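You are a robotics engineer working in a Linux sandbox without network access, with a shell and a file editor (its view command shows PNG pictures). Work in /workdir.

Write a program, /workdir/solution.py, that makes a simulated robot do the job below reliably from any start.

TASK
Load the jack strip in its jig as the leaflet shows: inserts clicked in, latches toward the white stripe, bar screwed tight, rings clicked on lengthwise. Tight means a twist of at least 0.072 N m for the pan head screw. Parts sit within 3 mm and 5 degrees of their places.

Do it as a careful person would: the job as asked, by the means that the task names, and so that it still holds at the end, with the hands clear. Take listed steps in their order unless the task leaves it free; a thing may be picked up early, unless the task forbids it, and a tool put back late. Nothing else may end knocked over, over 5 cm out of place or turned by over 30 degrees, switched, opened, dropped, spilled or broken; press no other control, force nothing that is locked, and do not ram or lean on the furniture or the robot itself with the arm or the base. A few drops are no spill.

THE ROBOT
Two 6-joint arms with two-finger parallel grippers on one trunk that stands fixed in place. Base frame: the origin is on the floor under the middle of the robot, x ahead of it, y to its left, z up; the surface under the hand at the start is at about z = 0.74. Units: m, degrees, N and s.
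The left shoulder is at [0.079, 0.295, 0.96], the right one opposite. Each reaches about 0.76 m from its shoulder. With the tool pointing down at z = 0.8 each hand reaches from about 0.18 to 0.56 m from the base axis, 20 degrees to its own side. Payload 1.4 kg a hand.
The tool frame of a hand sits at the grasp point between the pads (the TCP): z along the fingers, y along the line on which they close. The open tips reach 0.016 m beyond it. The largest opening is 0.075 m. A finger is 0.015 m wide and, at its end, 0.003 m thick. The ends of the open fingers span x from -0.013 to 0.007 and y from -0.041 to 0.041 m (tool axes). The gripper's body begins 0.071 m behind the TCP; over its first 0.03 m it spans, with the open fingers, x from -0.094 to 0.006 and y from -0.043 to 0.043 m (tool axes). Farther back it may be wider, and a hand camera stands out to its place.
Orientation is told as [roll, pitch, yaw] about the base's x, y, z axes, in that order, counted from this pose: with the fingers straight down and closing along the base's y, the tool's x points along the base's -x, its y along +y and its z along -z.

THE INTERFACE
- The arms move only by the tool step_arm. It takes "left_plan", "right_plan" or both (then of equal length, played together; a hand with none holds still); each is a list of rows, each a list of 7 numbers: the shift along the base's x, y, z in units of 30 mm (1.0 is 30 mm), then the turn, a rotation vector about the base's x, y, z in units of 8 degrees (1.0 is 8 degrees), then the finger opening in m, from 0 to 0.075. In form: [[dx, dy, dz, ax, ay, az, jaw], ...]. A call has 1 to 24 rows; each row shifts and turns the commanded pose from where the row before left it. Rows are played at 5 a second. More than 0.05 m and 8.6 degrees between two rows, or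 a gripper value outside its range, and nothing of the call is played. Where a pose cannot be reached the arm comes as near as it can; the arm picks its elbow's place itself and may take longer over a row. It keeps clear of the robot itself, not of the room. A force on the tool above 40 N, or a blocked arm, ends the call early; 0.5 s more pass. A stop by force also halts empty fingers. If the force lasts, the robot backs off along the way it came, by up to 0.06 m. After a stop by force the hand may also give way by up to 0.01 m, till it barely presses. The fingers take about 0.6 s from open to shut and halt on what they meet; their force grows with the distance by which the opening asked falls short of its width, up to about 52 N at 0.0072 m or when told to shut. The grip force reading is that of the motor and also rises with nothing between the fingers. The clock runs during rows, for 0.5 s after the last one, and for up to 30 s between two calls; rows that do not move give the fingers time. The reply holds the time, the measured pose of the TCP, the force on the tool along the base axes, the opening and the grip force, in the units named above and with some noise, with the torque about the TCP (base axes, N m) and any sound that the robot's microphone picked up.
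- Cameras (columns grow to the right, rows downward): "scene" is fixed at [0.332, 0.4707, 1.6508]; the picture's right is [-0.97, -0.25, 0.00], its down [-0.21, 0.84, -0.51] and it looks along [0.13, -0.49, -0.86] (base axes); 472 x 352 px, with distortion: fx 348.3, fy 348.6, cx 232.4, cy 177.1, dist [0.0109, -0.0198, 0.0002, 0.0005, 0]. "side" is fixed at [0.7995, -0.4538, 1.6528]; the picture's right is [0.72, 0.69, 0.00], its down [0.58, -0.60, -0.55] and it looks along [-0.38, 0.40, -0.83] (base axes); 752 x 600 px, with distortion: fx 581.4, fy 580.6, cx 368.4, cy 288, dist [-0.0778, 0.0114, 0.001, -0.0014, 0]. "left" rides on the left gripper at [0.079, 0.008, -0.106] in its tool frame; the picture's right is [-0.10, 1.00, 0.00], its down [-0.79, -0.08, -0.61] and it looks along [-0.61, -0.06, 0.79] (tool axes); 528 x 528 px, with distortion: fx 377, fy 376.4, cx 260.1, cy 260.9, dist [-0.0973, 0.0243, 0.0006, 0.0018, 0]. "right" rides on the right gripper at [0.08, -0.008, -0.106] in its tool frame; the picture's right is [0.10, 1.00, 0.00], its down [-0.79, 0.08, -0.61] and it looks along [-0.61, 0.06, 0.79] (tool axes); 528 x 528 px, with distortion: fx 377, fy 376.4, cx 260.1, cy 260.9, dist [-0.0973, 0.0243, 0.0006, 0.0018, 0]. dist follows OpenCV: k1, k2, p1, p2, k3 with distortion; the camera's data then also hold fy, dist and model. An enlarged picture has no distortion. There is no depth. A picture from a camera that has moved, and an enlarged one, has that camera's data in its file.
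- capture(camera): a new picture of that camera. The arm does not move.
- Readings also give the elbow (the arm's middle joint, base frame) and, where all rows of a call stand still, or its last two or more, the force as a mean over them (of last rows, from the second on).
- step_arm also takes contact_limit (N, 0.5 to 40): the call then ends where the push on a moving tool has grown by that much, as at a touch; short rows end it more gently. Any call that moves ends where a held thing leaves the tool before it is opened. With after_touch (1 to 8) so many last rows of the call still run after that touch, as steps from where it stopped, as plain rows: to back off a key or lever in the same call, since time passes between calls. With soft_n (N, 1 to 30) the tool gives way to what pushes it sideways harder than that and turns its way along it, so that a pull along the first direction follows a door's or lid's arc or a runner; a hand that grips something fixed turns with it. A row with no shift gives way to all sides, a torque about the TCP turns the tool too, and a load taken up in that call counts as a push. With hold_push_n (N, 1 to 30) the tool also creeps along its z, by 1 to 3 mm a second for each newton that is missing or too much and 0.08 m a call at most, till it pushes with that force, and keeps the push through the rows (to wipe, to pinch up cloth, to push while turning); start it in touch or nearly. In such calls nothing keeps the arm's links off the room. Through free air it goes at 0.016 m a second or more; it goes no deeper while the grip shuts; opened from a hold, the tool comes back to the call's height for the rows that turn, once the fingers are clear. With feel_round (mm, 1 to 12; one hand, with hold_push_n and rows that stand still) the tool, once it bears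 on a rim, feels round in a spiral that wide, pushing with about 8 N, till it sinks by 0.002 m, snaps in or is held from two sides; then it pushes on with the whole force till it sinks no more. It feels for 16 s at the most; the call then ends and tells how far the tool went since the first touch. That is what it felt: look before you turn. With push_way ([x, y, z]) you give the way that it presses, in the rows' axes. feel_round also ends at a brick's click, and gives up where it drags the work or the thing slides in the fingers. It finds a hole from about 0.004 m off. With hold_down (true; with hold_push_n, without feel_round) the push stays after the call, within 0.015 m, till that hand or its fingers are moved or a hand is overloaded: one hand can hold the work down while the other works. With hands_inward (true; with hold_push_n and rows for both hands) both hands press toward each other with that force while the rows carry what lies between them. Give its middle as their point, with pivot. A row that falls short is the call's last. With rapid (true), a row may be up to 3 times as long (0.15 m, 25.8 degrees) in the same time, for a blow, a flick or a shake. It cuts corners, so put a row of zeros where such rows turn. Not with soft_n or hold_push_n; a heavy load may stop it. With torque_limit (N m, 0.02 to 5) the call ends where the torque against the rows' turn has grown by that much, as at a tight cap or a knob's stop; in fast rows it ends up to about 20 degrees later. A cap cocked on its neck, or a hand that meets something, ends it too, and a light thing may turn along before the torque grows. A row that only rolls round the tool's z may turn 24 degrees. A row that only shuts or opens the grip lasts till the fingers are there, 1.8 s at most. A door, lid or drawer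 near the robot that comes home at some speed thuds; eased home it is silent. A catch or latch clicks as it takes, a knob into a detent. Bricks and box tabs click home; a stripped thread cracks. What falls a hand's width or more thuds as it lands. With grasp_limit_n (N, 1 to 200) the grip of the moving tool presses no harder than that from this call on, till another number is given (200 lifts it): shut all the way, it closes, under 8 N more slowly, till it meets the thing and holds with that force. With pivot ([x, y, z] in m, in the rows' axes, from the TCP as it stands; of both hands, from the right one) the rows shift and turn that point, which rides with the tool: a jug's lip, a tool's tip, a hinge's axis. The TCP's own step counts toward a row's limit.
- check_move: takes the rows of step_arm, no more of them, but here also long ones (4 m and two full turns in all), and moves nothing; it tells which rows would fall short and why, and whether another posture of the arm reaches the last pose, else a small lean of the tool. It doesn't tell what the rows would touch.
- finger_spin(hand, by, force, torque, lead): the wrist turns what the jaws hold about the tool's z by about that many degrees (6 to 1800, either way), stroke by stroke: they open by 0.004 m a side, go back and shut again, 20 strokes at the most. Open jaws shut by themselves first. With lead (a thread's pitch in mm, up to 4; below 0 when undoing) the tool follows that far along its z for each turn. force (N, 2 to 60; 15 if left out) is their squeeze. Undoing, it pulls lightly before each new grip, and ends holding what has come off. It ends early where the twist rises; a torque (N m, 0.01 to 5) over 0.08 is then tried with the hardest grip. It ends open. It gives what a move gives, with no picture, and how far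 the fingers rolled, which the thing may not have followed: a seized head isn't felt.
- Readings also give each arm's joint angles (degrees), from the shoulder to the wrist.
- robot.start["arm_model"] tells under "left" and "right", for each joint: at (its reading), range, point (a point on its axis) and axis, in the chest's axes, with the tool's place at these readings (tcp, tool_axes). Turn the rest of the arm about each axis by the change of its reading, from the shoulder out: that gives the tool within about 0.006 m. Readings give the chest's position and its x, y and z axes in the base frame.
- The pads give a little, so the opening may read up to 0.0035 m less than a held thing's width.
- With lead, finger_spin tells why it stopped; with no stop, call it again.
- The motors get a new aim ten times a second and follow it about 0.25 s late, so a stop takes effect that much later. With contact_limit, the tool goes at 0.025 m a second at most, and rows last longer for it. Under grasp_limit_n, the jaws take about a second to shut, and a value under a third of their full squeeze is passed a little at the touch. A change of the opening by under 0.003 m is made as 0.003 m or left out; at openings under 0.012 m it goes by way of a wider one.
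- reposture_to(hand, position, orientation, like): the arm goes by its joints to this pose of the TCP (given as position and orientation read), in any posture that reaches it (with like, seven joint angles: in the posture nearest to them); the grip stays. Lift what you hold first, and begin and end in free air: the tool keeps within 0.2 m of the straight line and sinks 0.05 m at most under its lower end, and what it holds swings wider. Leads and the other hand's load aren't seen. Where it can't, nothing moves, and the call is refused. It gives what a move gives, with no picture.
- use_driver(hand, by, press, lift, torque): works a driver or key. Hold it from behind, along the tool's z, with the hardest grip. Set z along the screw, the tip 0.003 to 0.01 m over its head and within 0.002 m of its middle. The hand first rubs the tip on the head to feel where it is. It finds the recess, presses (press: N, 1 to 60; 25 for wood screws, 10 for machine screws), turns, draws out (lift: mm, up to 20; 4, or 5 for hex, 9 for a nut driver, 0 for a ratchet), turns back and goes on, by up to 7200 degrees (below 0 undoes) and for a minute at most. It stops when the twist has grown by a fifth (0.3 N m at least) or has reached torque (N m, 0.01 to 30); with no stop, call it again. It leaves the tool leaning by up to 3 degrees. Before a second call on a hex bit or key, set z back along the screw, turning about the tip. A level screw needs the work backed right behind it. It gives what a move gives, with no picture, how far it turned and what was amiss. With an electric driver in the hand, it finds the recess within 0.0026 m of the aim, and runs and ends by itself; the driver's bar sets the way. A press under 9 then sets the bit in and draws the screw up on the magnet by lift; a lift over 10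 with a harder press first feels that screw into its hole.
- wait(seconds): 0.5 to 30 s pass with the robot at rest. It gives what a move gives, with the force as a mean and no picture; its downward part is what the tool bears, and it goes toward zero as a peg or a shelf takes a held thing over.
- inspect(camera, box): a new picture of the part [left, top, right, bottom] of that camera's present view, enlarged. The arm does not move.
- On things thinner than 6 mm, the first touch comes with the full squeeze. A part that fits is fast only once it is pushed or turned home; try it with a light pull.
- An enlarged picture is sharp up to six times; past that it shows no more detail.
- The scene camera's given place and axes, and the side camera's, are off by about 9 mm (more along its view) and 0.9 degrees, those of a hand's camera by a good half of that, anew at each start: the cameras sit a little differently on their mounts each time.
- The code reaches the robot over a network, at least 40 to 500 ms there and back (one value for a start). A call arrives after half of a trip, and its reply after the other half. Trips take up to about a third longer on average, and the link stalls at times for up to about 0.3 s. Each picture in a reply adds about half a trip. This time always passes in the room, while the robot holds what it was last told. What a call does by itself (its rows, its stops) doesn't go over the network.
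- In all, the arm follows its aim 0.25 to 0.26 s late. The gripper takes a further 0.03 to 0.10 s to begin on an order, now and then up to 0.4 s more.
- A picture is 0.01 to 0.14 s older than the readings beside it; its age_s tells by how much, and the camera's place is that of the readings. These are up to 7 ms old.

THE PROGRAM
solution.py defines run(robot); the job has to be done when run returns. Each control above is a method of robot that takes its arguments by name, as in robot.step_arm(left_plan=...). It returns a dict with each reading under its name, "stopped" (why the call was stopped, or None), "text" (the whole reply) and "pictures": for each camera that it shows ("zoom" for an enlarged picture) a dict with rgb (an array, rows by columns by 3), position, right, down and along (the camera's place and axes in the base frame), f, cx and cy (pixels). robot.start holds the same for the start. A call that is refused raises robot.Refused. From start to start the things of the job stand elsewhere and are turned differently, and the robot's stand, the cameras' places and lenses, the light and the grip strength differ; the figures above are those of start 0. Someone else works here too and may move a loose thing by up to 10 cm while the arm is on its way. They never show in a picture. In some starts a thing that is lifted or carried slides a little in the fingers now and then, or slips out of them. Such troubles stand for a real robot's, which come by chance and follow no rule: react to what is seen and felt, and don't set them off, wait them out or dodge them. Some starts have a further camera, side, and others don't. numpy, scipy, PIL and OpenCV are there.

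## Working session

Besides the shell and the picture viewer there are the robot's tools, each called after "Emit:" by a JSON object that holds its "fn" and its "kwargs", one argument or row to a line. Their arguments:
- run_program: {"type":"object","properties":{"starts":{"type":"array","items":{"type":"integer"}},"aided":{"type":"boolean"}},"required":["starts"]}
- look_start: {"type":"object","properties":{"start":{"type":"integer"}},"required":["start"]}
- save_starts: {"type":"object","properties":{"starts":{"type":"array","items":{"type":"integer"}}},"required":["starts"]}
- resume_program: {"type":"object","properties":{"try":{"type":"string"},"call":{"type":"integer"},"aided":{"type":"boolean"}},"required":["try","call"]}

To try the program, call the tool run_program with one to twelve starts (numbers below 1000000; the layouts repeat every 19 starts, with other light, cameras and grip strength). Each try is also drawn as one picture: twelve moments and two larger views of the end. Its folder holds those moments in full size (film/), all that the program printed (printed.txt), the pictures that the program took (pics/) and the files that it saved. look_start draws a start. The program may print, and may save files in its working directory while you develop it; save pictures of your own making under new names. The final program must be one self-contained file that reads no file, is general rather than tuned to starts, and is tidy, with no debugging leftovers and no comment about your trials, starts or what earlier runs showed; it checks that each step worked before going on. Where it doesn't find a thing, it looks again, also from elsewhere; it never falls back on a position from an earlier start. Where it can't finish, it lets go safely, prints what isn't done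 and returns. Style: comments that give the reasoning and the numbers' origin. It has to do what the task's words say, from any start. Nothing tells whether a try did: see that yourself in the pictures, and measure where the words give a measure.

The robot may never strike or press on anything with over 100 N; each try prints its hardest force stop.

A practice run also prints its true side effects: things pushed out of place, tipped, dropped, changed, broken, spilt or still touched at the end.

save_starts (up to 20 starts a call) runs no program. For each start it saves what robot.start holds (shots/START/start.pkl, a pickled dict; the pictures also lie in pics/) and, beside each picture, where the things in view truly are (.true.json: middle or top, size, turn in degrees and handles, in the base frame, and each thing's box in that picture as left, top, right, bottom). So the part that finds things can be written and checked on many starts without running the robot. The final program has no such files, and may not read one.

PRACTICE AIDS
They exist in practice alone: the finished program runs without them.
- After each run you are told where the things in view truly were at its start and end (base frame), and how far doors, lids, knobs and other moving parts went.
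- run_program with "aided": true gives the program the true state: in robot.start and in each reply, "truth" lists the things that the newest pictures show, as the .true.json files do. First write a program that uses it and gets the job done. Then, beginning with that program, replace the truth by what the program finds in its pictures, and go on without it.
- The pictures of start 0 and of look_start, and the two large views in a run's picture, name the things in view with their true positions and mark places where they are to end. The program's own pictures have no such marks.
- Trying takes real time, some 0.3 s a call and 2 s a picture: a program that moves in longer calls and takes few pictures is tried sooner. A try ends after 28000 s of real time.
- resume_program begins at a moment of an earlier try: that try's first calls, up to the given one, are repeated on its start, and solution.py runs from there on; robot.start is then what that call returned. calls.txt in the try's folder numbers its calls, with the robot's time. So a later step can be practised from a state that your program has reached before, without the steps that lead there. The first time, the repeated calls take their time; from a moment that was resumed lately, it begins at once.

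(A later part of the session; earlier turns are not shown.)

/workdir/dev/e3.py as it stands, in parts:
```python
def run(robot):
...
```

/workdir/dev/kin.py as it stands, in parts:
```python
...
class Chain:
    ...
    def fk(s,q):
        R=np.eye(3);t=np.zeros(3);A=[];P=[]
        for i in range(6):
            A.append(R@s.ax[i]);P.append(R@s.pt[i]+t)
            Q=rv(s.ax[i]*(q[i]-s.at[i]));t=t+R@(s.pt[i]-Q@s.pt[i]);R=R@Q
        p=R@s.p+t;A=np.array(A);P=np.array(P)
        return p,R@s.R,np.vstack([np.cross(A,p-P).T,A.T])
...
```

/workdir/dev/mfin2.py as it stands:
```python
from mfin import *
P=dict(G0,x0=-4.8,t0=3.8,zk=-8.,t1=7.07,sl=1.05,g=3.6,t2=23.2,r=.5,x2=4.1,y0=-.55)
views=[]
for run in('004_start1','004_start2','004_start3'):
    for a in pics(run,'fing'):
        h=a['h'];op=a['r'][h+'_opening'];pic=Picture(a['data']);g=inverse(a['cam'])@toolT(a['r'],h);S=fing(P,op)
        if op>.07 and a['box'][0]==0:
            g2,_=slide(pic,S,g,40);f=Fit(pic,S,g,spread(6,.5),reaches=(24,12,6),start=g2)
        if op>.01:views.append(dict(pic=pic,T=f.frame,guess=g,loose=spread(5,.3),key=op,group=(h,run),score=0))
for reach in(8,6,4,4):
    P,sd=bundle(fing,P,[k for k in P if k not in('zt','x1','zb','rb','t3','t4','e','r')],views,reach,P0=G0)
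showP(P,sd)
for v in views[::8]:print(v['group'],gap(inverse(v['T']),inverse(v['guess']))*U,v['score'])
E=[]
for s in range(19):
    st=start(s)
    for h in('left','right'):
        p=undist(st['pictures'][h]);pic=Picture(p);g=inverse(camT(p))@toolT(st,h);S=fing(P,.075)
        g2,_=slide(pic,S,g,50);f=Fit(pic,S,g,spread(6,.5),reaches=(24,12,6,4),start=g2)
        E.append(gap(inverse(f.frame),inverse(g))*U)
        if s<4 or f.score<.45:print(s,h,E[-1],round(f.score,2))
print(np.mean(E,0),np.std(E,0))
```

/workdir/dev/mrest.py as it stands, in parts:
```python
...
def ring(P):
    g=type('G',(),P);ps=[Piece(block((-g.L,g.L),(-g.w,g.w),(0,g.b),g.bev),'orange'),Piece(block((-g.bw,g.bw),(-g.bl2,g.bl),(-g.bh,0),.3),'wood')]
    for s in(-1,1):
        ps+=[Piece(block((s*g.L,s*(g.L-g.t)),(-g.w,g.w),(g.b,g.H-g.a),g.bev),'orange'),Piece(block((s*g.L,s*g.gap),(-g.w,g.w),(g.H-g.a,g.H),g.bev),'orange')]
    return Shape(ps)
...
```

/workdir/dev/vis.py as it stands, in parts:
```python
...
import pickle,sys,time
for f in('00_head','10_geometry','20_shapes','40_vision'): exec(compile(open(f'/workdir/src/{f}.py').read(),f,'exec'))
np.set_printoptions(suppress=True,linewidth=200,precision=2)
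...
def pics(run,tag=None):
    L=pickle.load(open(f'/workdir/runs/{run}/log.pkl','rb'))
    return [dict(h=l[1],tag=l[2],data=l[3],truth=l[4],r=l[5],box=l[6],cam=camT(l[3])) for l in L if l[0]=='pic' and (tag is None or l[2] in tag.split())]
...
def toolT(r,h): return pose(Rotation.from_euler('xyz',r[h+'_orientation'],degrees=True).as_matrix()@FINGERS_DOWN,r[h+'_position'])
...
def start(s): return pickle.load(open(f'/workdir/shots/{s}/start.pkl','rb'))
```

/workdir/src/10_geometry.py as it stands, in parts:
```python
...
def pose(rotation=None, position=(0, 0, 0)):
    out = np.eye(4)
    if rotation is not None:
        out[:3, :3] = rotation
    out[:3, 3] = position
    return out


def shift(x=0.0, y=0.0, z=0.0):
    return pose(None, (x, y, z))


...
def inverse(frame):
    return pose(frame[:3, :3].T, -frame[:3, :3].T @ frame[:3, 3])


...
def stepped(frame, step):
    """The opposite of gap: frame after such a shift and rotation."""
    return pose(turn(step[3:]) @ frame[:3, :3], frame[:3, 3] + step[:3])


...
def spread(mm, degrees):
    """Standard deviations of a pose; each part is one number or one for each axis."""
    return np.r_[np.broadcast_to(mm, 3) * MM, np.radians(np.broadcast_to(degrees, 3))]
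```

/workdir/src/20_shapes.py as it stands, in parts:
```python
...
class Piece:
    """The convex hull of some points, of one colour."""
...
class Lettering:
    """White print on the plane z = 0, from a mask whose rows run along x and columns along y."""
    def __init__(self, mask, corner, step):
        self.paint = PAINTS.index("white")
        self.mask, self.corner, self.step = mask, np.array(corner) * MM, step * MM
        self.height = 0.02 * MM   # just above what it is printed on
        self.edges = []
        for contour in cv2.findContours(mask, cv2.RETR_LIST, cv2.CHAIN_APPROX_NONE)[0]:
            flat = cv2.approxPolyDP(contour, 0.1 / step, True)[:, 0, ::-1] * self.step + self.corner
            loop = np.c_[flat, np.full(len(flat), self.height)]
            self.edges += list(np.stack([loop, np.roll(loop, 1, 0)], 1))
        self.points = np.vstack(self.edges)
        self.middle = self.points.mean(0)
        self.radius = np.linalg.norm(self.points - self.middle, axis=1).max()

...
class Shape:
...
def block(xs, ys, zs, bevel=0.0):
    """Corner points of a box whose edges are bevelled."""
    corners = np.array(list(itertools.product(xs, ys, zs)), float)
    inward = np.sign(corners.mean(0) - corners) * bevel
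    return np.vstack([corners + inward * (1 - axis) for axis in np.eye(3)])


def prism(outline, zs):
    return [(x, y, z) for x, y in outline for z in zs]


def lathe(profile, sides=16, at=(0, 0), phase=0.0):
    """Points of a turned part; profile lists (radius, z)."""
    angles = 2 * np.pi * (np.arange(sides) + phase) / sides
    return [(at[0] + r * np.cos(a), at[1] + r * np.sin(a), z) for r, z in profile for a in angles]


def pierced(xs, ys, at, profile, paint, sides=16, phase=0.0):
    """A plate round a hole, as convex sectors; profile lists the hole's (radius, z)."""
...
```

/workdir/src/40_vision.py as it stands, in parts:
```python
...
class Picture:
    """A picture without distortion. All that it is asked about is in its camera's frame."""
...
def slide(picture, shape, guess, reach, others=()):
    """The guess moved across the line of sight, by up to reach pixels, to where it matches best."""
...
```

View /workdir/pics/m.png

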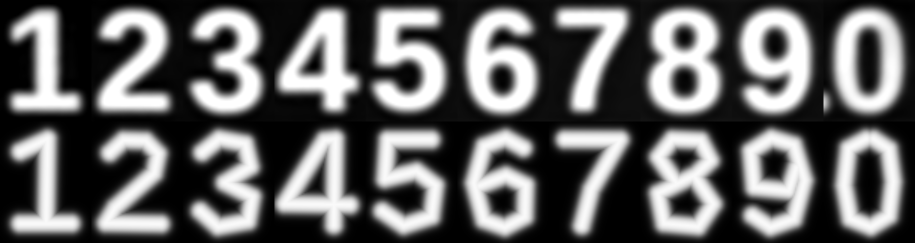

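```bash
cd /workdir && cat > src/30_parts.py <<'E'
# ---------------------------------------------------------------------------
# The parts. All sizes were measured by fitting these shapes to close-up
# pictures; the ports' pitch sets the scale.
# ---------------------------------------------------------------------------

# The leaflet: the colour for each of the ports 1 to 10, and its three insert steps.
LOADING = ("blue", "yellow", "white", "blue", "green", "red", "blue", "white", "yellow", "green")
INSERT_STEPS = (("blue",), ("red", "yellow"), ("green", "white"))

PITCH = 19.5
PORTS = [(4.5 - port) * PITCH for port in range(10)]
POST = 112.0            # from the strip's middle to each screw
POCKET_FLOOR = 35.3     # the bar rests this high above the plate
NOSE = 7.4              # an insert enters its port this deep
INSERT_TOPS = {"blue": 29.45, "yellow": 29.45, "red": 29.45, "green": 31.5, "white": 19.45}
BAR_HEIGHT, BAR_TAB = 11.0, 3.0
RING_HOLE = 48.6        # from the bar's middle to each ring
SCREW_HEAD, SCREW_SHANK = 4.15, 10.0
RING_PEG = 7.0

# The port numbers as pen strokes, in tenths of a millimetre to the right and upward.
DIGITS = {
    "1": "-17,20 1,29 0,-27 | -17,-27 17,-27",
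    "2": "-18,20 -9,28 6,28 14,19 11,6 -15,-17 -21,-27 16,-28",
    "3": "-18,20 -6,29 11,26 15,10 -3,0 16,-10 13,-26 -7,-30 -19,-19",
    "4": "9,-29 10,29 3,28 -24,-14 20,-15",
    "5": "13,28 -16,28 -18,2 3,7 16,-2 13,-23 -5,-29 -20,-19",
    "6": "13,23 2,29 -13,24 -20,0 -13,-25 1,-30 14,-23 15,-2 2,5 -16,-2",
    "7": "-20,29 17,28 -2,-5 -9,-29",
    "8": "-6,-1 -19,17 -9,29 10,28 16,15 6,5 -19,-7 -15,-27 8,-30 18,-15 5,4",
    "9": "-17,-22 -5,-30 11,-24 18,1 11,25 -4,29 -18,21 -16,-3 7,-6 12,10",
    "0": "-2,29 -14,23 -17,-2 -13,-24 1,-30 13,-22 16,0 13,22 3,29",
}


def port_numbers():
    """Without its numbers the strip looks the same when shifted by one port."""
    corner, step = np.array([-22.0, -100.0]), 0.05
    mask = np.zeros((220, 4000), np.uint8)
    for port, y in enumerate(PORTS):
        number = str(port + 1)
        for place, digit in enumerate(number):
            middle = np.array([-16.75, y - 5.0 * (place - (len(number) - 1) / 2)])
            for stroke in DIGITS[digit].split("|"):
                right, up = np.array([point.split(",") for point in stroke.split()], float).T / 10
                cells = (np.c_[up, -right] + middle - corner) / step
                cv2.polylines(mask, [cells[:, ::-1].round().astype(np.int32)], False, 1, int(1.2 / step))
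    return Lettering(mask, corner, step)


def make_strip():
    """Origin: top middle of the plate; x toward the stripe, y toward port 1. With its jig."""
    lead, half_x, half_y, cut = 0.9, 8.17, 7.41, 3.14   # a port, its chamfer and its two keyed corners
    wall = ((lead, 0), (0, -lead), (0, -8))
    pieces = [port_numbers(),
              Piece(block((14.95, 20.7), (-100.15, 100.15), (-1, 0.05)), "white"),
              Piece(block((-42.65, 42.65), (-150, 150), (-28, -8), 2.5), "wood")]
    for above, below in zip([None] + PORTS, PORTS + [None]):
        rib = [(101.8, 0), (101.8, -8)] if above is None else [(above - half_y - out, z) for out, z in wall]
        rib += [(-101.8, 0), (-101.8, -8)] if below is None else [(below + half_y + out, z) for out, z in wall]
        pieces.append(Piece([(x, y, z) for x in (-12, 12) for y, z in rib], "black"))
    for s in (-1, 1):
        rail = [(22, 0), (22, -8)] + [(half_x + out, z) for out, z in wall]
        pieces.append(Piece([(s * x, y, z) for y in (-101.8, 101.8) for x, z in rail], "black"))
        for y in PORTS:
            key = [(u - half_x, y + s * (half_y - v), z) for out, z in wall
                   for far in [cut + 1.5 - 1.414 * out] for u, v in ((-1.5, -1.5), (far, -1.5), (-1.5, far))]
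            pieces.append(Piece(key, "black"))
        floor, top = POCKET_FLOOR, POCKET_FLOOR + 4
        end = [(block((-22, 22), (101.8, 127), (-8, -2)), "black"),
               (block((-11.75, 11.75), (POST - 7.9, POST + 7.9), (-8, 30.4), 1), "black"),
               (block((-12, 12), (POST - 8, POST + 11.4), (29.4, floor)), "black"),
               ([(x, POST + y, z) for x in (-12, 12) for y, z in
                 ((11.4, floor), (11.4, top), (9.4, top), (7.9, top - 1.5), (7.9, floor))], "black"),
               (block((-35, 35), (127.4, 145), (-10, -0.8), 1.2), "wood")]
        for t in (-1, 1):
            end += [([(t * x, POST + y, z) for y in (-8, 7.9) for x, z in
                      ((12, floor), (12, top), (9.85, top), (8.35, top - 1.5), (8.35, floor))], "black"),
                    (block((t * 22.5, t * 35), (102, 127.4), (-10, -0.8), 1.2), "wood")]
        pieces += [Piece(np.multiply(points, (1, s, 1)), paint) for points, paint in end]
    return Shape(pieces)


def make_insert(colour):
    """Origin: middle of the nose's underside; x toward the latch."""
    top = INSERT_TOPS[colour]
    nose = [(x, s * y) for x, y in ((8.05, 7.25), (-5.05, 7.25), (-8.05, 4.25)) for s in (-1, 1)]
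    latch = [(x, y, z) for y in (-4.5, 4.5) for x, z in ((9.5, 8.4), (10.8, 8.4), (11.85, 18), (9.5, 18))]
    pieces = [Piece(block((-10.5, 10.5), (-8.2, 8.2), (NOSE, top), 1), colour),
              Piece(prism(nose, (0, NOSE + 1)), colour), Piece(latch, colour)]
    if colour == "white":       # coax coupler: nut, barrel and core
        pieces += [Piece(lathe([(6.5, top - 1), (6.5, 21.6), (5.7, 22.4)], 6, phase=0.5), "brass"),
                   Piece(lathe([(4.7, top), (4.7, 32.15), (3.5, 33.35)], 10, phase=0.5), "brass"),
                   Piece(lathe([(3.06, top), (3.06, 33.55)], 10, phase=0.5), "white")]
    for s in (-1, 1):
        if colour == "green":   # fibre coupler: two dust caps
            pieces.append(Piece(block((-4.06, 4.06), (s * 0.7, s * 6.3), (top - 1, 32.6), 0.4), "white"))
        elif colour != "white":  # jack: two rows of teeth
            pieces += [Piece(block((x - 1.55, x + 1.55), (s * 2.9, s * 7.9), (top - 1, 30.25), 0.45), "white")
                       for x in np.arange(-2, 3) * 4.2]
            pieces.append(Piece(block((-8.4, 8.4), (s * 3.1, s * 7.7), (top - 1, 29.55)), "black"))
    return Shape(pieces)


def make_bar():
    """Origin: middle of the underside; y along the bar."""
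    square = [(1.414 * half, z) for half, z in ((3.27, 0), (3.27, BAR_HEIGHT - 1), (4.27, BAR_HEIGHT))]
    round_hole = [(3.0, 0), (3.0, BAR_TAB - 0.7), (3.7, BAR_TAB)]
    pieces = []
    for s in (-1, 1):
        pieces += pierced((-8.05, 8.05), (s * 99.7, s * 119.4), (0, s * POST), round_hole, "steel", 12)
        pieces += pierced((-8.05, 8.05), (0, s * 99.7), (0, s * RING_HOLE), square, "steel", 4, 0.5)
    return Shape(pieces)


def make_ring():
    """Origin: middle of the base's underside, above the peg; x along the ring."""
    boxes = [((-15, 15), (-6, 6), (0, 4.1)), ((-3.1, 3.1), (-3.1, 3.1), (-RING_PEG, 2))]
    for s in (-1, 1):
        boxes += [((s * 15, s * 11.05), (-6, 6), (4.1, 22.25)), ((s * 15, s * 1.55), (-6, 6), (22.25, 26.2))]
    return Shape([Piece(block(*box, 0.93), "orange") for box in boxes])


def make_screw():
    """Origin: middle of the head's underside."""
    return Shape([Piece(lathe([(4.5, 0), (4.5, SCREW_HEAD - 1.1), (2.8, SCREW_HEAD)]), "steel"),
                  Piece(lathe([(2.5, -SCREW_SHANK), (2.5, 1)], 12), "steel")])


def make_fingers(opening, paint="black"):
    """In the tool's frame. The side toward the camera is straight, the back slopes at 45 degrees."""
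    def section(z, thick, back_thick, inset=0.0):
        up = 16 - z
        inner, front, back = opening / MM / 2 - 0.76 + 0.066 * up, 6.5 - 0.043 * up - inset, -5.6 - 1.02 * up
        return [(front, inner, z), (front, inner + thick - 0.7, z), (front - 0.7, inner + thick, z),
                (back, inner, z), (back, inner + back_thick, z)]

    knee = section(-8.1, 6.7, 5)
    halves = section(16, 3.1, 3.1, 0.5) + section(15.5, 3.6, 3.6) + knee, knee + section(-50, 22.6, 10)
    return Shape([Piece(np.multiply(half, (1, s, 1)), paint) for half in halves for s in (-1, 1)])


SHAPES = {colour: make_insert(colour) for colour in INSERT_TOPS}
SHAPES.update(strip=make_strip(), bar=make_bar(), ring=make_ring(), screw=make_screw())


E
sed -i "s/'20_shapes','40_vision'/'20_shapes','30_parts','40_vision'/" dev/vis.py
sed -i 's/self.height = 0.02 \* MM   # just above what it is printed on/self.height = 0.2 * MM   # the print is on a thin label/' src/20_shapes.py
cat > dev/cal1.py <<'E'
from vis import *
W=shift(.505,0,.768);S=SHAPES['strip'];out=[]
for run in('004_start1','004_start2','004_start3'):
    last={}
    for a in pics(run,'strip small'):
        h=a['h'];pic=Picture(a['data']);g=inverse(a['cam'])@W
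        oth=[(make_fingers(a['r'][h+'_opening'],'unknown'),inverse(a['cam'])@toolT(a['r'],h))]
        if a['tag']=='small' and 'small' in last: fs=[Fit(pic,S,last['small'],spread(10,4),oth,reaches=(12,6,3))]
        else:
            g2,sc=slide(pic,S,g,pic.f*.1,oth)
            fs=[Fit(pic,S,g2@shift(y=k*.0195),spread(10,4),oth,reaches=(16,8,4)) for k in(0,)]
            if fs[0].score<.55: fs+=[Fit(pic,S,fs[0].frame@shift(y=k*.0195),spread(10,4),oth,reaches=(16,8,4)) for k in(-1,0,1)]
        f=max(fs,key=lambda f:f.score);f=Fit(pic,S,f.frame,spread(30,10),oth,reaches=(4,3));last[a['tag']]=f.frame
        out.append(dict(run=run,h=h,tag=a['tag'],r=a['r'],cam=a['cam'],T=f.frame,Wt=f.weight,score=f.score))
pickle.dump(out,open('cal1.pkl','wb'))
for o in out:
    if o['run'][-1]=='1' and o['h']=='left': print(o['tag'],round(o['score'],2),gap(o['cam']@o['T'],W)*U,np.sqrt(np.diag(np.linalg.inv(o['Wt'])))*U,o['r'][o['h']+'_joint angles'])
print(np.array([o['score'] for o in out]))
E
cd dev && time python3 cal1.py
```

```text
strip 0.64 [-7.31  7.32 -6.64  2.13  3.7  -0.13] [0.04 0.23 0.18 0.05 0.1  0.03] [16.2, 29.5, 0.0, 88.5, 44.7, 68.5, -77.3]
strip 0.63 [-2.2   9.41 -3.7   2.87  3.17 -0.15] [0.07 0.19 0.2  0.07 0.1  0.04] [29.1, 38.6, 0.0, 77.7, 45.9, 80.8, -51.1]
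strip 0.64 [-6.06  6.83  0.82  2.32  3.79 -0.53] [0.06 0.16 0.18 0.06 0.12 0.03] [18.5, 51.9, 0.0, 42.7, 82.7, 78.1, -47.7]
strip 0.66 [-2.45 11.46 -0.15  3.36  3.23 -0.5 ] [0.09 0.06 0.15 0.07 0.13 0.05] [32.4, 43.3, 0.0, 58.9, 70.5, 96.1, -16.1]
strip 0.65 [-3.54 10.09 -2.36  2.89  3.72 -0.33] [0.12 0.09 0.17 0.09 0.15 0.07] [25.3, 38.5, 0.0, 70.0, 62.1, 89.6, -5.6]
strip 0.65 [ 0.34 11.    1.3   2.72  3.75 -0.31] [0.14 0.13 0.26 0.12 0.15 0.07] [25.3, 53.2, 0.0, 46.2, 73.4, 76.6, 11.5]
strip 0.62 [-2.07 11.22 -7.64  3.3   3.54 -0.11] [0.2  0.06 0.17 0.1  0.14 0.12] [29.0, 24.0, 0.0, 99.9, 35.0, 95.6, 30.2]
strip 0.62 [ 1.8  14.96  0.85  3.47  3.12 -0.43] [0.19 0.09 0.19 0.16 0.14 0.15] [38.8, 41.7, 0.0, 70.4, 53.8, 101.8, 57.2]
strip 0.67 [-0.35 10.3  -0.22  2.47  4.   -0.55] [0.08 0.08 0.16 0.15 0.15 0.07] [21.8, 53.5, 0.0, 51.8, 69.5, 77.6, 61.2]
strip 0.56 [ 0.93 -1.51  2.55  3.53  3.04 -0.57] [0.21 0.12 0.33 0.19 0.16 0.13] [40.4, 50.4, 0.0, 47.2, 77.9, 104.3, 94.5]
strip 0.67 [ 2.06 12.62  1.24  2.67  3.55 -0.56] [0.07 0.05 0.15 0.1  0.12 0.05] [30.3, 57.5, 0.0, 47.0, 67.6, 82.0, 104.1]
strip 0.59 [-3.97 -6.59 -6.65  2.61  3.58 -0.32] [0.11 0.09 0.44 0.31 0.17 0.08] [20.4, 37.2, 0.0, 81.0, 52.2, 83.3, 111.3]
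strip 0.6 [-1.56 -4.24 -4.18  3.05  3.51 -0.37] [0.1  0.08 0.28 0.21 0.18 0.08] [29.1, 42.5, 0.0, 72.1, 55.0, 90.3, 109.4]
strip 0.66 [-1.21 18.78 -1.25  3.12  3.33 -0.48] [0.11 0.05 0.19 0.12 0.13 0.08] [35.2, 38.2, 0.0, 68.0, 59.8, 90.4, 96.1]
strip 0.65 [-0.78 17.69  0.13  3.24  3.52 -0.42] [0.17 0.08 0.28 0.19 0.14 0.12] [33.3, 45.0, 0.0, 55.6, 73.3, 95.9, 74.3]
strip 0.52 [ 2.69 -7.28  5.68  3.61  3.46 -0.72] [0.35 0.16 0.36 0.21 0.17 0.19] [41.5, 58.4, 0.0, 40.8, 80.4, 112.9, 65.4]
strip 0.64 [-0.24 13.49  1.57  3.21  3.38 -0.36] [0.16 0.09 0.23 0.19 0.13 0.13] [31.4, 47.6, 0.0, 53.1, 72.9, 92.7, 33.8]
strip 0.64 [-1.32 11.89 -0.92  2.99  3.51 -0.16] [0.19 0.15 0.27 0.11 0.13 0.09] [27.8, 39.0, 0.0, 71.4, 55.6, 81.0, 10.8]
strip 0.63 [-5.33  7.74 -6.24  2.51  3.82 -0.24] [0.15 0.16 0.18 0.08 0.13 0.07] [18.4, 28.2, 0.0, 90.3, 45.6, 80.6, -17.3]
strip 0.66 [-0.34 10.01  0.81  3.06  3.19 -0.37] [0.1  0.14 0.21 0.09 0.13 0.05] [31.3, 47.7, 0.0, 59.5, 58.6, 82.6, -23.7]
strip 0.64 [-6.25  8.06 -2.76  2.61  3.4  -0.49] [0.07 0.19 0.21 0.07 0.12 0.03] [24.0, 38.3, 0.0, 69.1, 61.6, 83.0, -50.2]
strip 0.62 [-6.59  8.73 -6.04  2.59  3.47 -0.19] [0.06 0.16 0.18 0.06 0.13 0.03] [21.9, 29.8, 0.0, 87.1, 47.3, 82.6, -70.3]
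small 0.62 [ 1.27  4.94  2.69  2.67  3.09 -0.48] [0.03 0.08 0.08 0.05 0.09 0.02] [29.6, 60.1, 0.0, 49.6, 60.1, 73.0, -58.9]
small 0.62 [ 1.26  4.9   2.74  2.68  3.09 -0.47] [0.03 0.08 0.08 0.05 0.09 0.02] [29.6, 60.2, 0.0, 49.4, 60.2, 73.0, -58.9]
small 0.62 [ 1.37  5.13  2.73  2.69  3.12 -0.47] [0.03 0.09 0.08 0.05 0.09 0.02] [29.6, 60.5, 0.0, 48.9, 60.3, 73.0, -58.9]
small 0.62 [ 1.47  5.14  2.88  2.67  3.11 -0.47] [0.03 0.09 0.08 0.05 0.09 0.02] [29.6, 60.5, 0.0, 48.8, 60.3, 73.0, -58.9]
small 0.62 [ 1.46  5.16  2.89  2.67  3.11 -0.47] [0.03 0.09 0.08 0.05 0.09 0.02] [29.6, 60.5, 0.0, 48.8, 60.3, 73.0, -58.9]
small 0.62 [ 1.75  4.95  3.18  2.63  3.05 -0.45] [0.03 0.08 0.08 0.04 0.08 0.02] [29.6, 60.4, 0.0, 49.3, 60.2, 73.0, -58.9]
small 0.62 [ 1.67  4.52  3.19  2.62  3.04 -0.49] [0.03 0.08 0.08 0.04 0.08 0.02] [29.7, 60.3, 0.0, 49.6, 60.1, 73.0, -58.9]
small 0.62 [ 1.59  4.53  3.2   2.62  3.04 -0.49] [0.03 0.08 0.08 0.04 0.08 0.02] [29.7, 60.3, 0.0, 49.6, 60.1, 73.0, -58.9]
small 0.62 [ 1.24  3.85  3.67  2.59  3.01 -0.56] [0.02 0.08 0.08 0.04 0.07 0.02] [29.7, 60.2, 0.0, 50.2, 59.8, 73.0, -58.9]
small 0.62 [ 1.    3.81  3.52  2.6   3.05 -0.56] [0.02 0.08 0.08 0.04 0.07 0.02] [29.7, 59.7, 0.0, 51.0, 59.6, 73.0, -58.9]
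small 0.62 [ 1.38  4.78  2.85  2.64  3.08 -0.49] [0.03 0.08 0.08 0.05 0.09 0.02] [29.7, 60.0, 0.0, 49.8, 59.9, 73.0, -58.9]
small 0.62 [ 1.37  4.8   2.85  2.64  3.07 -0.49] [0.03 0.08 0.08 0.05 0.09 0.02] [29.7, 60.0, 0.0, 49.8, 59.9, 73.0, -58.9]
small 0.62 [ 1.82  5.64  3.17  2.62  3.07 -0.39] [0.03 0.08 0.08 0.04 0.08 0.02] [29.6, 59.9, 0.0, 50.2, 59.8, 73.0, -58.9]
small 0.62 [ 1.85  5.61  3.19  2.62  3.07 -0.39] [0.03 0.08 0.08 0.04 0.08 0.02] [29.6, 59.9, 0.0, 50.2, 59.8, 73.0, -58.9]
small 0.62 [ 2.29  6.03  3.28  2.61  3.05 -0.32] [0.03 0.08 0.08 0.04 0.08 0.02] [29.5, 59.9, 0.0, 50.2, 59.8, 73.0, -58.9]
small 0.62 [ 2.09  5.66  3.25  2.62  3.06 -0.37] [0.03 0.08 0.08 0.05 0.09 0.02] [29.6, 60.0, 0.0, 50.0, 59.9, 73.0, -58.9]
small 0.62 [ 1.71  5.52  2.88  2.66  3.06 -0.4 ] [0.03 0.09 0.08 0.05 0.1  0.02] [29.6, 60.1, 0.0, 49.6, 60.0, 73.0, -58.9]
small 0.62 [ 1.46  5.11  2.88  2.66  3.07 -0.45] [0.03 0.09 0.08 0.05 0.1  0.02] [29.6, 60.1, 0.0, 49.5, 60.0, 73.0, -58.9]
small 0.62 [ 1.45  5.01  2.72  2.66  3.1  -0.47] [0.03 0.09 0.08 0.05 0.1  0.02] [29.7, 60.1, 0.0, 49.4, 60.0, 73.0, -58.9]
small 0.62 [ 0.67  4.09  2.94  2.67  3.08 -0.55] [0.03 0.09 0.09 0.05 0.11 0.02] [29.8, 60.1, 0.0, 49.5, 60.0, 73.0, -58.8]
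small 0.62 [ 0.68  4.14  2.95  2.67  3.09 -0.54] [0.03 0.09 0.09 0.05 0.11 0.02] [29.8, 60.1, 0.0, 49.5, 60.0, 73.0, -58.8]
small 0.62 [ 1.74  5.68  3.24  2.66  3.07 -0.39] [0.03 0.09 0.08 0.05 0.1  0.02] [29.6, 60.0, 0.0, 49.6, 60.0, 73.0, -58.8]
[0.64 0.63 0.64 0.66 0.65 0.65 0.62 0.62 0.67 0.56 0.67 0.59 0.6  0.66 0.65 0.52 0.64 0.64 0.63 0.66 0.64 0.62 0.62 0.62 0.62 0.62 0.62 0.62 0.62 0.62 0.62 0.62 0.62 0.62 0.62 0.62 0.62 0.62 0.62
 0.62 0.62 0.62 0.62 0.62 0.65 0.6  0.61 0.62 0.59 0.59 0.6  0.63 0.57 0.61 0.64 0.64 0.64 0.59 0.58 0.63 0.58 0.58 0.6  0.63 0.65 0.65 0.61 0.57 0.63 0.7  0.69 0.6  0.67 0.66 0.59 0.71 0.69 0.72
 0.68 0.71 0.69 0.68 0.69 0.59 0.67 0.58 0.65 0.64 0.56 0.42 0.57 0.57 0.57 0.57 0.57 0.57 0.56 0.57 0.32 0.35 0.42 0.57 0.57 0.57 0.57 0.57 0.57 0.57 0.57 0.57 0.66 0.59 0.59 0.62 0.61 0.53 0.6
 0.63 0.58 0.6  0.64 0.66 0.63 0.58 0.59 0.61 0.58 0.6  0.61 0.63 0.64 0.64 0.59 0.6  0.6  0.63 0.6  0.62 0.61 0.59 0.64 0.63 0.62 0.64 0.67 0.64 0.63 0.61 0.61 0.61 0.59 0.63 0.62 0.59 0.48 0.48
 0.48 0.47 0.48 0.48 0.49 0.49 0.49 0.51 0.18 0.18 0.25 0.26 0.25 0.26 0.26 0.28 0.3  0.3  0.29 0.3  0.68 0.59 0.6  0.65 0.63 0.59 0.63 0.66 0.62 0.65 0.67 0.65 0.67 0.64 0.63 0.66 0.62 0.62 0.63
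 0.64 0.23 0.66]
real	1m7.519s
user	1m7.575s
sys	0m0.895s
```

```bash
cd /workdir/dev && sed -i 's/if fs\[0\].score<.55: fs+=/if True: fs+=/' cal1.py && python3 cal1.py >/dev/null && cat > cal2.py <<'E'
from vis import *
from kin import Chain
O=pickle.load(open('cal1.pkl','rb'));W=shift(.505,0,.768)
for run in('004_start1','004_start2'):
    L=pickle.load(open(f'/workdir/runs/{run}/log.pkl','rb'))
    cmds=[L[i-1][2] for i,l in enumerate(L) if l[0]=='pic' and l[2]=='small']
    A=[o for o in O if o['run']==run and o['tag']=='small'];c=Chain(start(int(run[-1])),'left');b=None
    for o,p in zip(A,cmds):
        T=toolT(o['r'],'left');M=inverse(T)@o['cam'];tr=W@inverse(o['T'])@inverse(M)
        if b is None:b=(p,T,tr)
        q=np.radians(o['r']['left_joint angles'])[[0,1,3,4,5,6]];J=c.fk(q)[2];F=np.r_[o['r']['left_contact_force'],o['r']['left_ft_torque']]
        print('%.2f cmd'%o['score'],(p-b[0])[:2]*1e3,'read',gap(T,b[1])[:3]*1e3,'true',gap(tr,b[2])*U,'tau',(J.T@F))
E
python3 cal2.py
```

```text
0.62 cmd [0. 0.] read [0. 0. 0.] true [0. 0. 0. 0. 0. 0.] tau [-0.09  1.38  2.2   1.83  0.1   0.26]
0.62 cmd [0.5 0. ] read [ 0.5 -0.3  0.2] true [ 0.5  -0.25  0.19 -0.   -0.01 -0.01] tau [ 0.59  0.6   1.68  1.67 -0.18  0.3 ]
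0.62 cmd [1. 0.] read [ 1.6 -0.6 -0.5] true [ 1.5  -0.79 -0.43 -0.11 -0.13  0.03] tau [ 0.63  1.71  3.29  2.96 -0.14  0.48]
0.62 cmd [1.5 0. ] read [ 2.  -0.8  0. ] true [ 1.8  -0.99 -0.04 -0.1  -0.11  0.03] tau [ 0.71  0.75  1.75  1.68 -0.21  0.28]
0.62 cmd [1. 0.] read [ 2.1 -0.9  0. ] true [ 1.91 -1.11 -0.04 -0.1  -0.21  0.06] tau [ 0.49  1.09  1.87  1.6  -0.15  0.27]
0.62 cmd [0.5 0. ] read [ 0.6  0.  -1.2] true [ 0.24 -0.12 -1.66  0.04  0.12 -0.06] tau [-0.06 -0.31 -0.69 -0.64  0.05 -0.11]
0.62 cmd [0. 0.] read [-0.4  0.1 -1.7] true [-0.65  0.36 -2.23  0.15  0.23 -0.06] tau [-0.37 -0.75 -1.37 -1.22  0.14 -0.23]
0.62 cmd [-0.5  0. ] read [-0.4  0.1 -1.7] true [-0.58  0.36 -2.23  0.15  0.23 -0.06] tau [-0.25 -0.7  -1.37 -1.23  0.07 -0.23]
0.62 cmd [-1.5  0. ] read [-1.7  0.4 -3.5] true [-1.42  1.19 -4.57  0.28  0.46  0.05] tau [-0.48 -1.   -2.1  -1.91  0.14 -0.32]
0.62 cmd [-2.5  0. ] read [-3.1  0.8 -3.1] true [-2.65  1.66 -4.12  0.27  0.41  0.05] tau [-0.45 -0.45 -1.8  -1.89  0.22 -0.33]
0.62 cmd [-0.5  0. ] read [ 0.1 -0.2 -0.6] true [ 0.03 -0.1  -0.74  0.03  0.01  0.02] tau [-0.16  1.33  2.41  2.1   0.07  0.34]
0.62 cmd [-0.5  0.5] read [ 0.2 -0.3 -0.5] true [ 0.14 -0.22 -0.63 -0.07  0.01  0.01] tau [ 0.27  0.85  1.56  1.35 -0.03  0.2 ]
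0.62 cmd [-0.5  1. ] read [-0.5  0.8 -1.2] true [-0.91 -0.02 -1.7   0.05  0.11 -0.03] tau [-0.16 -0.99 -1.53 -1.23  0.05 -0.18]
0.62 cmd [-0.5  1.5] read [-0.5  0.8 -1.3] true [-0.93 -0.01 -1.83  0.05  0.11 -0.03] tau [ 0.11 -0.44 -0.94 -0.86  0.01 -0.15]
0.62 cmd [-0.5  2. ] read [-0.2  1.7 -1. ] true [-1.03  0.47 -1.65  0.06  0.14  0.01] tau [-0.09  0.33 -0.03 -0.25  0.08 -0.03]
0.62 cmd [-0.5  1.5] read [-0.1  0.8 -0.7] true [-0.79 -0.03 -1.28  0.05  0.12 -0.04] tau [0.09 1.29 1.71 1.27 0.06 0.16]
0.62 cmd [-0.5  1. ] read [0.7 0.  0.3] true [ 0.31 -0.59  0.16 -0.08 -0.07 -0.04] tau [-0.11  1.13  1.82  1.51  0.06  0.23]
0.62 cmd [-0.5  0.5] read [ 0.7 -0.5  0.3] true [ 0.53 -0.67  0.18 -0.09 -0.08  0.  ] tau [ 0.27  0.56  1.87  1.94 -0.08  0.32]
0.62 cmd [-0.5  0. ] read [ 1.  -0.8  0.7] true [ 0.78 -0.84  0.76 -0.09 -0.2  -0.03] tau [ 0.13  0.89  1.94  1.83 -0.04  0.3 ]
0.62 cmd [-0.5 -1. ] read [ 0.1 -2.1  0.8] true [ 0.65 -1.23  0.65 -0.19 -0.18  0.03] tau [0.05 0.84 1.17 0.9  0.04 0.1 ]
0.62 cmd [-0.5 -2. ] read [ 0.  -2.1  0.8] true [ 0.54 -1.28  0.64 -0.19 -0.19 -0.07] tau [ 0.1   0.36  1.02  1.01 -0.05  0.12]
0.62 cmd [-0.5  0. ] read [ 0.5 -0.6  0.6] true [ 0.08 -1.35  0.12 -0.09 -0.08 -0.05] tau [-0.31 -0.84 -0.98 -0.69  0.1  -0.12]
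0.56 cmd [0. 0.] read [0. 0. 0.] true [0. 0. 0. 0. 0. 0.] tau [-0.41 -1.39 -3.11 -2.9   0.16 -0.44]
0.42 cmd [0.5 0. ] read [ 2.2 -0.6  1.9] true [ 0.19 -1.16  2.5  -0.23 -2.12  0.19] tau [0.18 1.21 1.51 1.09 0.04 0.14]
0.57 cmd [1. 0.] read [ 2.3 -0.7  2. ] true [ 2.33 -1.61  2.5  -0.35 -0.54  0.01] tau [-0.08  1.04  1.19  0.8   0.06  0.11]
0.57 cmd [1.5 0. ] read [ 2.6 -0.6  2.3] true [ 2.58 -1.51  2.73 -0.35 -0.54  0.  ] tau [0.23 1.31 1.5  1.01 0.   0.15]
0.57 cmd [1. 0.] read [ 2.7 -0.6  2.3] true [ 2.72 -1.54  2.78 -0.35 -0.54  0.  ] tau [ 0.29  0.89  1.32  1.05 -0.02  0.18]
0.57 cmd [0.5 0. ] read [ 1.9 -0.3  1.7] true [ 1.82 -1.1   1.82 -0.22 -0.33  0.03] tau [-0.25 -0.84 -1.92 -1.81  0.09 -0.28]
0.57 cmd [0. 0.] read [1.5 0.2 0.9] true [ 1.36 -0.91  1.25 -0.22 -0.34  0.01] tau [-0.21 -0.71 -1.93 -1.87  0.1  -0.3 ]
0.57 cmd [-0.5  0. ] read [ 0.   0.6 -0.4] true [-0.04 -0.   -0.27 -0.11 -0.12 -0.  ] tau [-0.05 -1.46 -2.63 -2.27  0.06 -0.39]
0.56 cmd [-1.5  0. ] read [-1.3  0.3 -0.4] true [-1.02  0.1  -0.14 -0.11 -0.1   0.05] tau [-0.28 -0.86 -2.33 -2.26  0.13 -0.39]
0.57 cmd [-2.5  0. ] read [-2.2  0.4  0.6] true [-1.44  0.49  0.77 -0.1  -0.15 -0.03] tau [-0.76 -1.22 -2.62 -2.37  0.31 -0.43]
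0.32 cmd [-0.5  0. ] read [ 1.7 -0.7  4.1] true [-0.19  3.82  5.49 -0.46 -2.79  0.08] tau [ 0.55  1.69  2.74  2.24 -0.13  0.4 ]
0.35 cmd [-0.5  0.5] read [ 1.8 -0.8  4.1] true [-0.15  0.69  5.05 -1.26 -2.67  0.33] tau [-0.28  0.8   2.09  1.99  0.14  0.26]
0.42 cmd [-0.5  1. ] read [ 2.  -0.2  3.3] true [ 0.05 -1.33  4.69 -0.51 -2.6   0.25] tau [ 0.52  1.19  2.32  2.04 -0.11  0.31]
0.57 cmd [-0.5  1.5] read [ 2.1 -0.3  3.3] true [ 2.34 -1.61  4.39 -0.55 -0.92  0.07] tau [0.06 1.12 2.12 1.84 0.02 0.28]
0.57 cmd [-0.5  2. ] read [1.1 0.8 2. ] true [ 0.47 -0.98  2.61 -0.33 -0.54 -0.  ] tau [ 0.33 -1.18 -1.59 -1.19 -0.07 -0.16]
0.57 cmd [-0.5  1.5] read [1.1 0.8 2. ] true [ 0.57 -0.95  2.7  -0.33 -0.54 -0.  ] tau [ 0.18 -1.1  -1.53 -1.16 -0.04 -0.19]
0.57 cmd [-0.5  1. ] read [ 1.6 -0.4  3.5] true [ 1.83 -1.48  4.39 -0.47 -0.78  0.07] tau [ 0.18  0.48  1.61  1.64 -0.01  0.24]
0.57 cmd [-0.5  0.5] read [ 1.6 -0.6  3.4] true [ 1.85 -1.59  4.36 -0.47 -0.78  0.08] tau [ 0.16 -0.55 -0.27  0.   -0.05 -0.03]
0.57 cmd [-0.5  0. ] read [ 1.6 -0.5  3.4] true [ 1.83 -1.49  4.3  -0.46 -0.78  0.08] tau [ 0.09 -0.66 -0.27  0.06 -0.04  0.01]
0.57 cmd [-0.5 -1. ] read [ 2.5 -1.7  3.7] true [ 3.2  -1.96  4.75 -0.56 -0.89  0.07] tau [ 0.1   0.98  2.24  2.1  -0.01  0.31]
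0.57 cmd [-0.5 -2. ] read [ 2.2 -3.   3.9] true [ 3.   -2.67  5.13 -0.54 -0.9   0.01] tau [ 0.14  1.56  3.16  2.87 -0.02  0.43]
0.57 cmd [-0.5  0. ] read [ 1.9 -1.3  2.8] true [ 1.78 -2.19  3.22 -0.44 -0.56 -0.01] tau [-0.12 -1.14 -1.53 -1.18  0.08 -0.22]
```

```bash
cd /workdir/dev && cat > cal3.py <<'E'
from vis import *
from kin import Chain
from scipy.optimize import least_squares
O=pickle.load(open('cal1.pkl','rb'));W=shift(.505,0,.768)
def fkp(c,q):
    p,R,J=c.fk(q);return pose(R,p),J
def lever(c,q):
    # horizontal lever of tool about each joint
    p,R,J=c.fk(q);return -(J[2]+np.cross(J[3:].T,R@[0,0,-.12])[:,2])
for mode in('off','off+sag'):
  print(mode)
  for run in('004_start1','004_start2','004_start3'):
    for h in('left','right'):
        A=[o for o in O if o['run']==run and o['tag']=='strip' and o['h']==h and o['score']>.5];c=Chain(start(int(run[-1])),h)
        for o in A:
            o['q']=np.radians(o['r'][h+'_joint angles'])[[0,1,3,4,5,6]];o['tool']=toolT(o['r'],h);o['F0']=fkp(c,o['q'])[0];o['lev']=lever(c,o['q'])
            C=np.linalg.inv(o['Wt'])+np.diag(spread(.5,.1)**2);o['L']=np.linalg.cholesky(np.linalg.inv(C)).T
        def err(x,o):
            dq=x[:6]+(np.r_[0,x[12:15],0,0]*o['lev'] if mode!='off' else 0)
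            cam=fkp(c,o['q']+dq)[0]@inverse(o['F0'])@o['cam'];M=inverse(o['tool'])@o['cam']
            cam=cam@inverse(M)@stepped(M,x[6:12])
            return gap(cam@o['T'],W)
        pr=np.r_[np.radians([3]*6),spread(4,.6),[.1]*3]
        r=least_squares(lambda x:np.r_[np.concatenate([o['L']@err(x,o) for o in A]),x/pr],np.zeros(15),loss='soft_l1',f_scale=2)
        E=np.array([err(r.x,o) for o in A])*U;sd=np.sqrt(np.diag(np.linalg.inv(r.jac.T@r.jac)))
        print(run[-1],h[0],np.degrees(r.x[:6]),r.x[6:12]*U,np.degrees(r.x[12:]),'rms',E.std(0))
  print('sd',np.degrees(sd[:6]),sd[6:12]*U,np.degrees(sd[12:]))
E
python3 cal3.py; sed -n '1,13p' mfin2.py > /tmp/b.py; cp /tmp/b.py b_.py; python3 b_.py; rm b_.py
```

```text
off
1 l [ 0.6  -4.71  6.83 -6.35 -0.7   0.96] [ 6.16  2.26 10.35  0.12 -0.2  -0.22] [0. 0. 0.] rms [3.04 4.95 3.15 0.16 0.13 0.12]
1 r [-0.88  1.23 -2.18  2.77 -1.75 -4.12] [-3.41  3.77 11.57 -0.61 -0.47 -0.42] [0. 0. 0.] rms [0.95 1.03 0.94 0.16 0.13 0.14]
2 l [-0.8   3.67 -4.54  5.61  0.14 -2.16] [ 1.87 -0.17 -4.26 -0.29 -0.34  0.02] [0. 0. 0.] rms [1.78 1.94 2.11 0.18 0.28 0.07]
2 r [ 0.59  0.51 -0.9   1.19  1.68 -1.2 ] [ 3.76  0.51  5.52  0.27 -0.04 -0.02] [0. 0. 0.] rms [0.93 3.81 0.92 0.17 0.14 0.14]
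3 l [ 0.3   0.21  0.13  0.21  0.79 -1.65] [-9.59  0.45  8.18 -0.14 -0.17 -0.07] [0. 0. 0.] rms [0.63 0.89 0.82 0.13 0.1  0.14]
3 r [-0.72  0.4  -0.57  1.43 -0.36  3.56] [ 3.88  2.64 -1.21 -0.28  0.23  0.04] [0. 0. 0.] rms [0.8  0.87 0.74 0.14 0.13 0.13]
sd [0.03 0.1  0.15 0.14 0.04 0.57] [0.26 1.29 0.6  0.05 0.04 0.57] [5.73 5.73 5.73]
off+sag
1 l [ 0.61 -9.69 11.46 -6.61 -0.67  1.04] [ 5.35  2.21 10.2   0.19 -0.1  -0.16] [ 10.87 -16.15   4.75] rms [2.44 4.6  0.89 0.18 0.33 0.11]
1 r [-0.88  2.28 -2.62  2.89 -1.72 -4.13] [-3.2   3.8  11.62 -0.68 -0.5  -0.39] [-2.25  0.93  2.81] rms [0.82 1.03 0.72 0.14 0.14 0.14]
2 l [-0.86  7.58 -7.51  6.4   0.03 -2.18] [ 2.85 -0.34 -2.56 -0.37 -0.44  0.06] [-8.21  7.59  0.69] rms [1.62 1.8  0.53 0.24 0.24 0.07]
2 r [ 0.59  1.23 -1.37  1.3   1.71 -1.19] [ 3.94  0.56  5.62  0.21 -0.05 -0.02] [-1.57  1.2   2.44] rms [0.88 3.74 0.83 0.17 0.13 0.15]
3 l [ 0.3   0.33  0.45  0.23  0.79 -1.65] [-9.59  0.49  8.2  -0.14 -0.17 -0.07] [-0.26 -1.36  1.37] rms [0.63 0.88 0.81 0.13 0.1  0.14]
3 r [-0.72  0.99 -1.21  1.52 -0.33  3.55] [ 4.05  2.7  -1.21 -0.33  0.23  0.06] [-1.25  2.01  1.24] rms [0.74 0.9  0.62 0.13 0.12 0.13]
sd [0.03 0.22 0.45 0.14 0.04 0.57] [0.26 1.29 0.62 0.05 0.05 0.57] [0.42 1.7  2.15]
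zt=16.00, x1=6.50, x0=-5.58(?0.2), t0=3.59, zk=-8.11(?0.1), t1=6.70, sl=1.02, g=3.32, zb=-50.00, t2=22.56, r=0.50, x2=4.35, rb=1.00, t3=5.00, t4=10.00, y0=-0.76, e=0.70
('left', '004_start1') [ 2.59  2.47 10.45  0.3   0.34  0.01] 0.5902436239105047
('right', '004_start1') [-5.63  4.66 10.22 -0.69 -0.08 -0.15] 0.5647355217388936
('left', '004_start2') [ 2.66 -0.64  1.35 -0.29  0.05 -0.21] 0.5788746776918801
('right', '004_start2') [2.46 1.46 5.83 0.06 0.37 0.36] 0.5651155361421224
('left', '004_start3') [-10.33   0.81  11.04   0.08   0.55  -0.24] 0.5598383592013523
('right', '004_start3') [ 1.9   3.11 -0.74 -0.27  0.64 -0.12] 0.5241720157502563
```

```bash
cd /workdir/dev && python3 - <<'E'
s=open('cal3.py').read()
s=s.replace("        E=np.array","        r=least_squares(lambda x:np.r_[np.concatenate([err(x,o)/spread(1,.15) for o in A]),x/pr],np.zeros(15),loss='soft_l1',f_scale=1)\n        n=len(A);A=[o for o in A if np.linalg.norm(err(r.x,o)[:3])<.006];print(n,len(A),end=' ')\n        r=least_squares(lambda x:np.r_[np.concatenate([err(x,o)/spread(.8,.15) for o in A]),x/pr],r.x)\n        E=np.array")
open('cal3.py','w').write(s)
E
python3 cal3.py
```

```text
off
22 14 1 l [ 0.58 -4.67  7.36 -7.06 -0.74  0.97] [ 5.74  1.35  7.01  0.04 -0.1  -0.15] [0. 0. 0.] rms [2.   1.37 2.   0.14 0.11 0.09]
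22 22 1 r [-0.86  1.41 -2.31  2.82 -1.71 -4.07] [-3.24  3.59 11.05 -0.65 -0.56 -0.4 ] [0. 0. 0.] rms [1.   1.06 1.02 0.14 0.08 0.14]
22 21 2 l [-0.77  4.03 -5.14  6.02  0.08 -2.13] [ 2.33 -0.28 -4.1  -0.32 -0.39 -0.01] [0. 0. 0.] rms [1.74 1.93 2.2  0.16 0.22 0.07]
22 21 2 r [ 0.6   0.58 -0.95  1.22  1.71 -1.12] [ 3.8   0.3   5.22  0.25 -0.08 -0.05] [0. 0. 0.] rms [0.79 1.11 0.84 0.15 0.09 0.13]
22 22 3 l [ 0.32  0.28  0.1   0.2   0.84 -1.59] [-9.41  0.43  7.9  -0.15 -0.2  -0.06] [0. 0. 0.] rms [0.65 0.9  0.84 0.13 0.09 0.14]
21 21 3 r [-0.71  0.45 -0.59  1.43 -0.35  3.59] [ 3.99  2.56 -1.3  -0.3   0.19  0.04] [0. 0. 0.] rms [0.79 0.87 0.77 0.13 0.12 0.13]
sd [0.04 0.1  0.15 0.15 0.04 0.56] [0.27 1.27 0.71 0.04 0.04 0.56] [5.73 5.73 5.73]
off+sag
22 20 1 l [ 0.58 -9.1  10.31 -6.64 -0.65  0.97] [ 5.69  1.96 10.05  0.17 -0.13 -0.16] [  9.63 -11.86   2.88] rms [2.35 2.05 0.93 0.18 0.28 0.09]
22 22 1 r [-0.86  2.33 -2.81  2.92 -1.68 -4.09] [-3.06  3.64 11.2  -0.7  -0.57 -0.39] [-2.06  1.32  2.09] rms [0.88 1.06 0.75 0.14 0.11 0.14]
22 22 2 l [-0.82  7.38 -7.32  6.52  0.03 -2.09] [ 2.77 -0.39 -2.55 -0.39 -0.47  0.06] [-7.47  6.16  1.64] rms [1.73 1.82 0.57 0.22 0.22 0.07]
22 21 2 r [ 0.6   1.23 -1.41  1.29  1.73 -1.12] [ 3.92  0.32  5.31  0.21 -0.08 -0.05] [-1.46  1.43  1.39] rms [0.73 1.1  0.7  0.15 0.1  0.13]
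22 22 3 l [ 0.32  0.26  0.46  0.21  0.84 -1.59] [-9.41  0.44  7.96 -0.15 -0.2  -0.06] [ 0.03 -1.46  1.43] rms [0.65 0.9  0.83 0.13 0.09 0.14]
21 21 3 r [-0.71  0.94 -1.03  1.51 -0.32  3.58] [ 4.15  2.62 -1.11 -0.34  0.2   0.05] [-1.14  1.31  2.35] rms [0.74 0.9  0.62 0.13 0.11 0.13]
sd [0.04 0.26 0.53 0.15 0.04 0.56] [0.28 1.27 0.74 0.04 0.04 0.56] [0.52 2.03 2.41]
```

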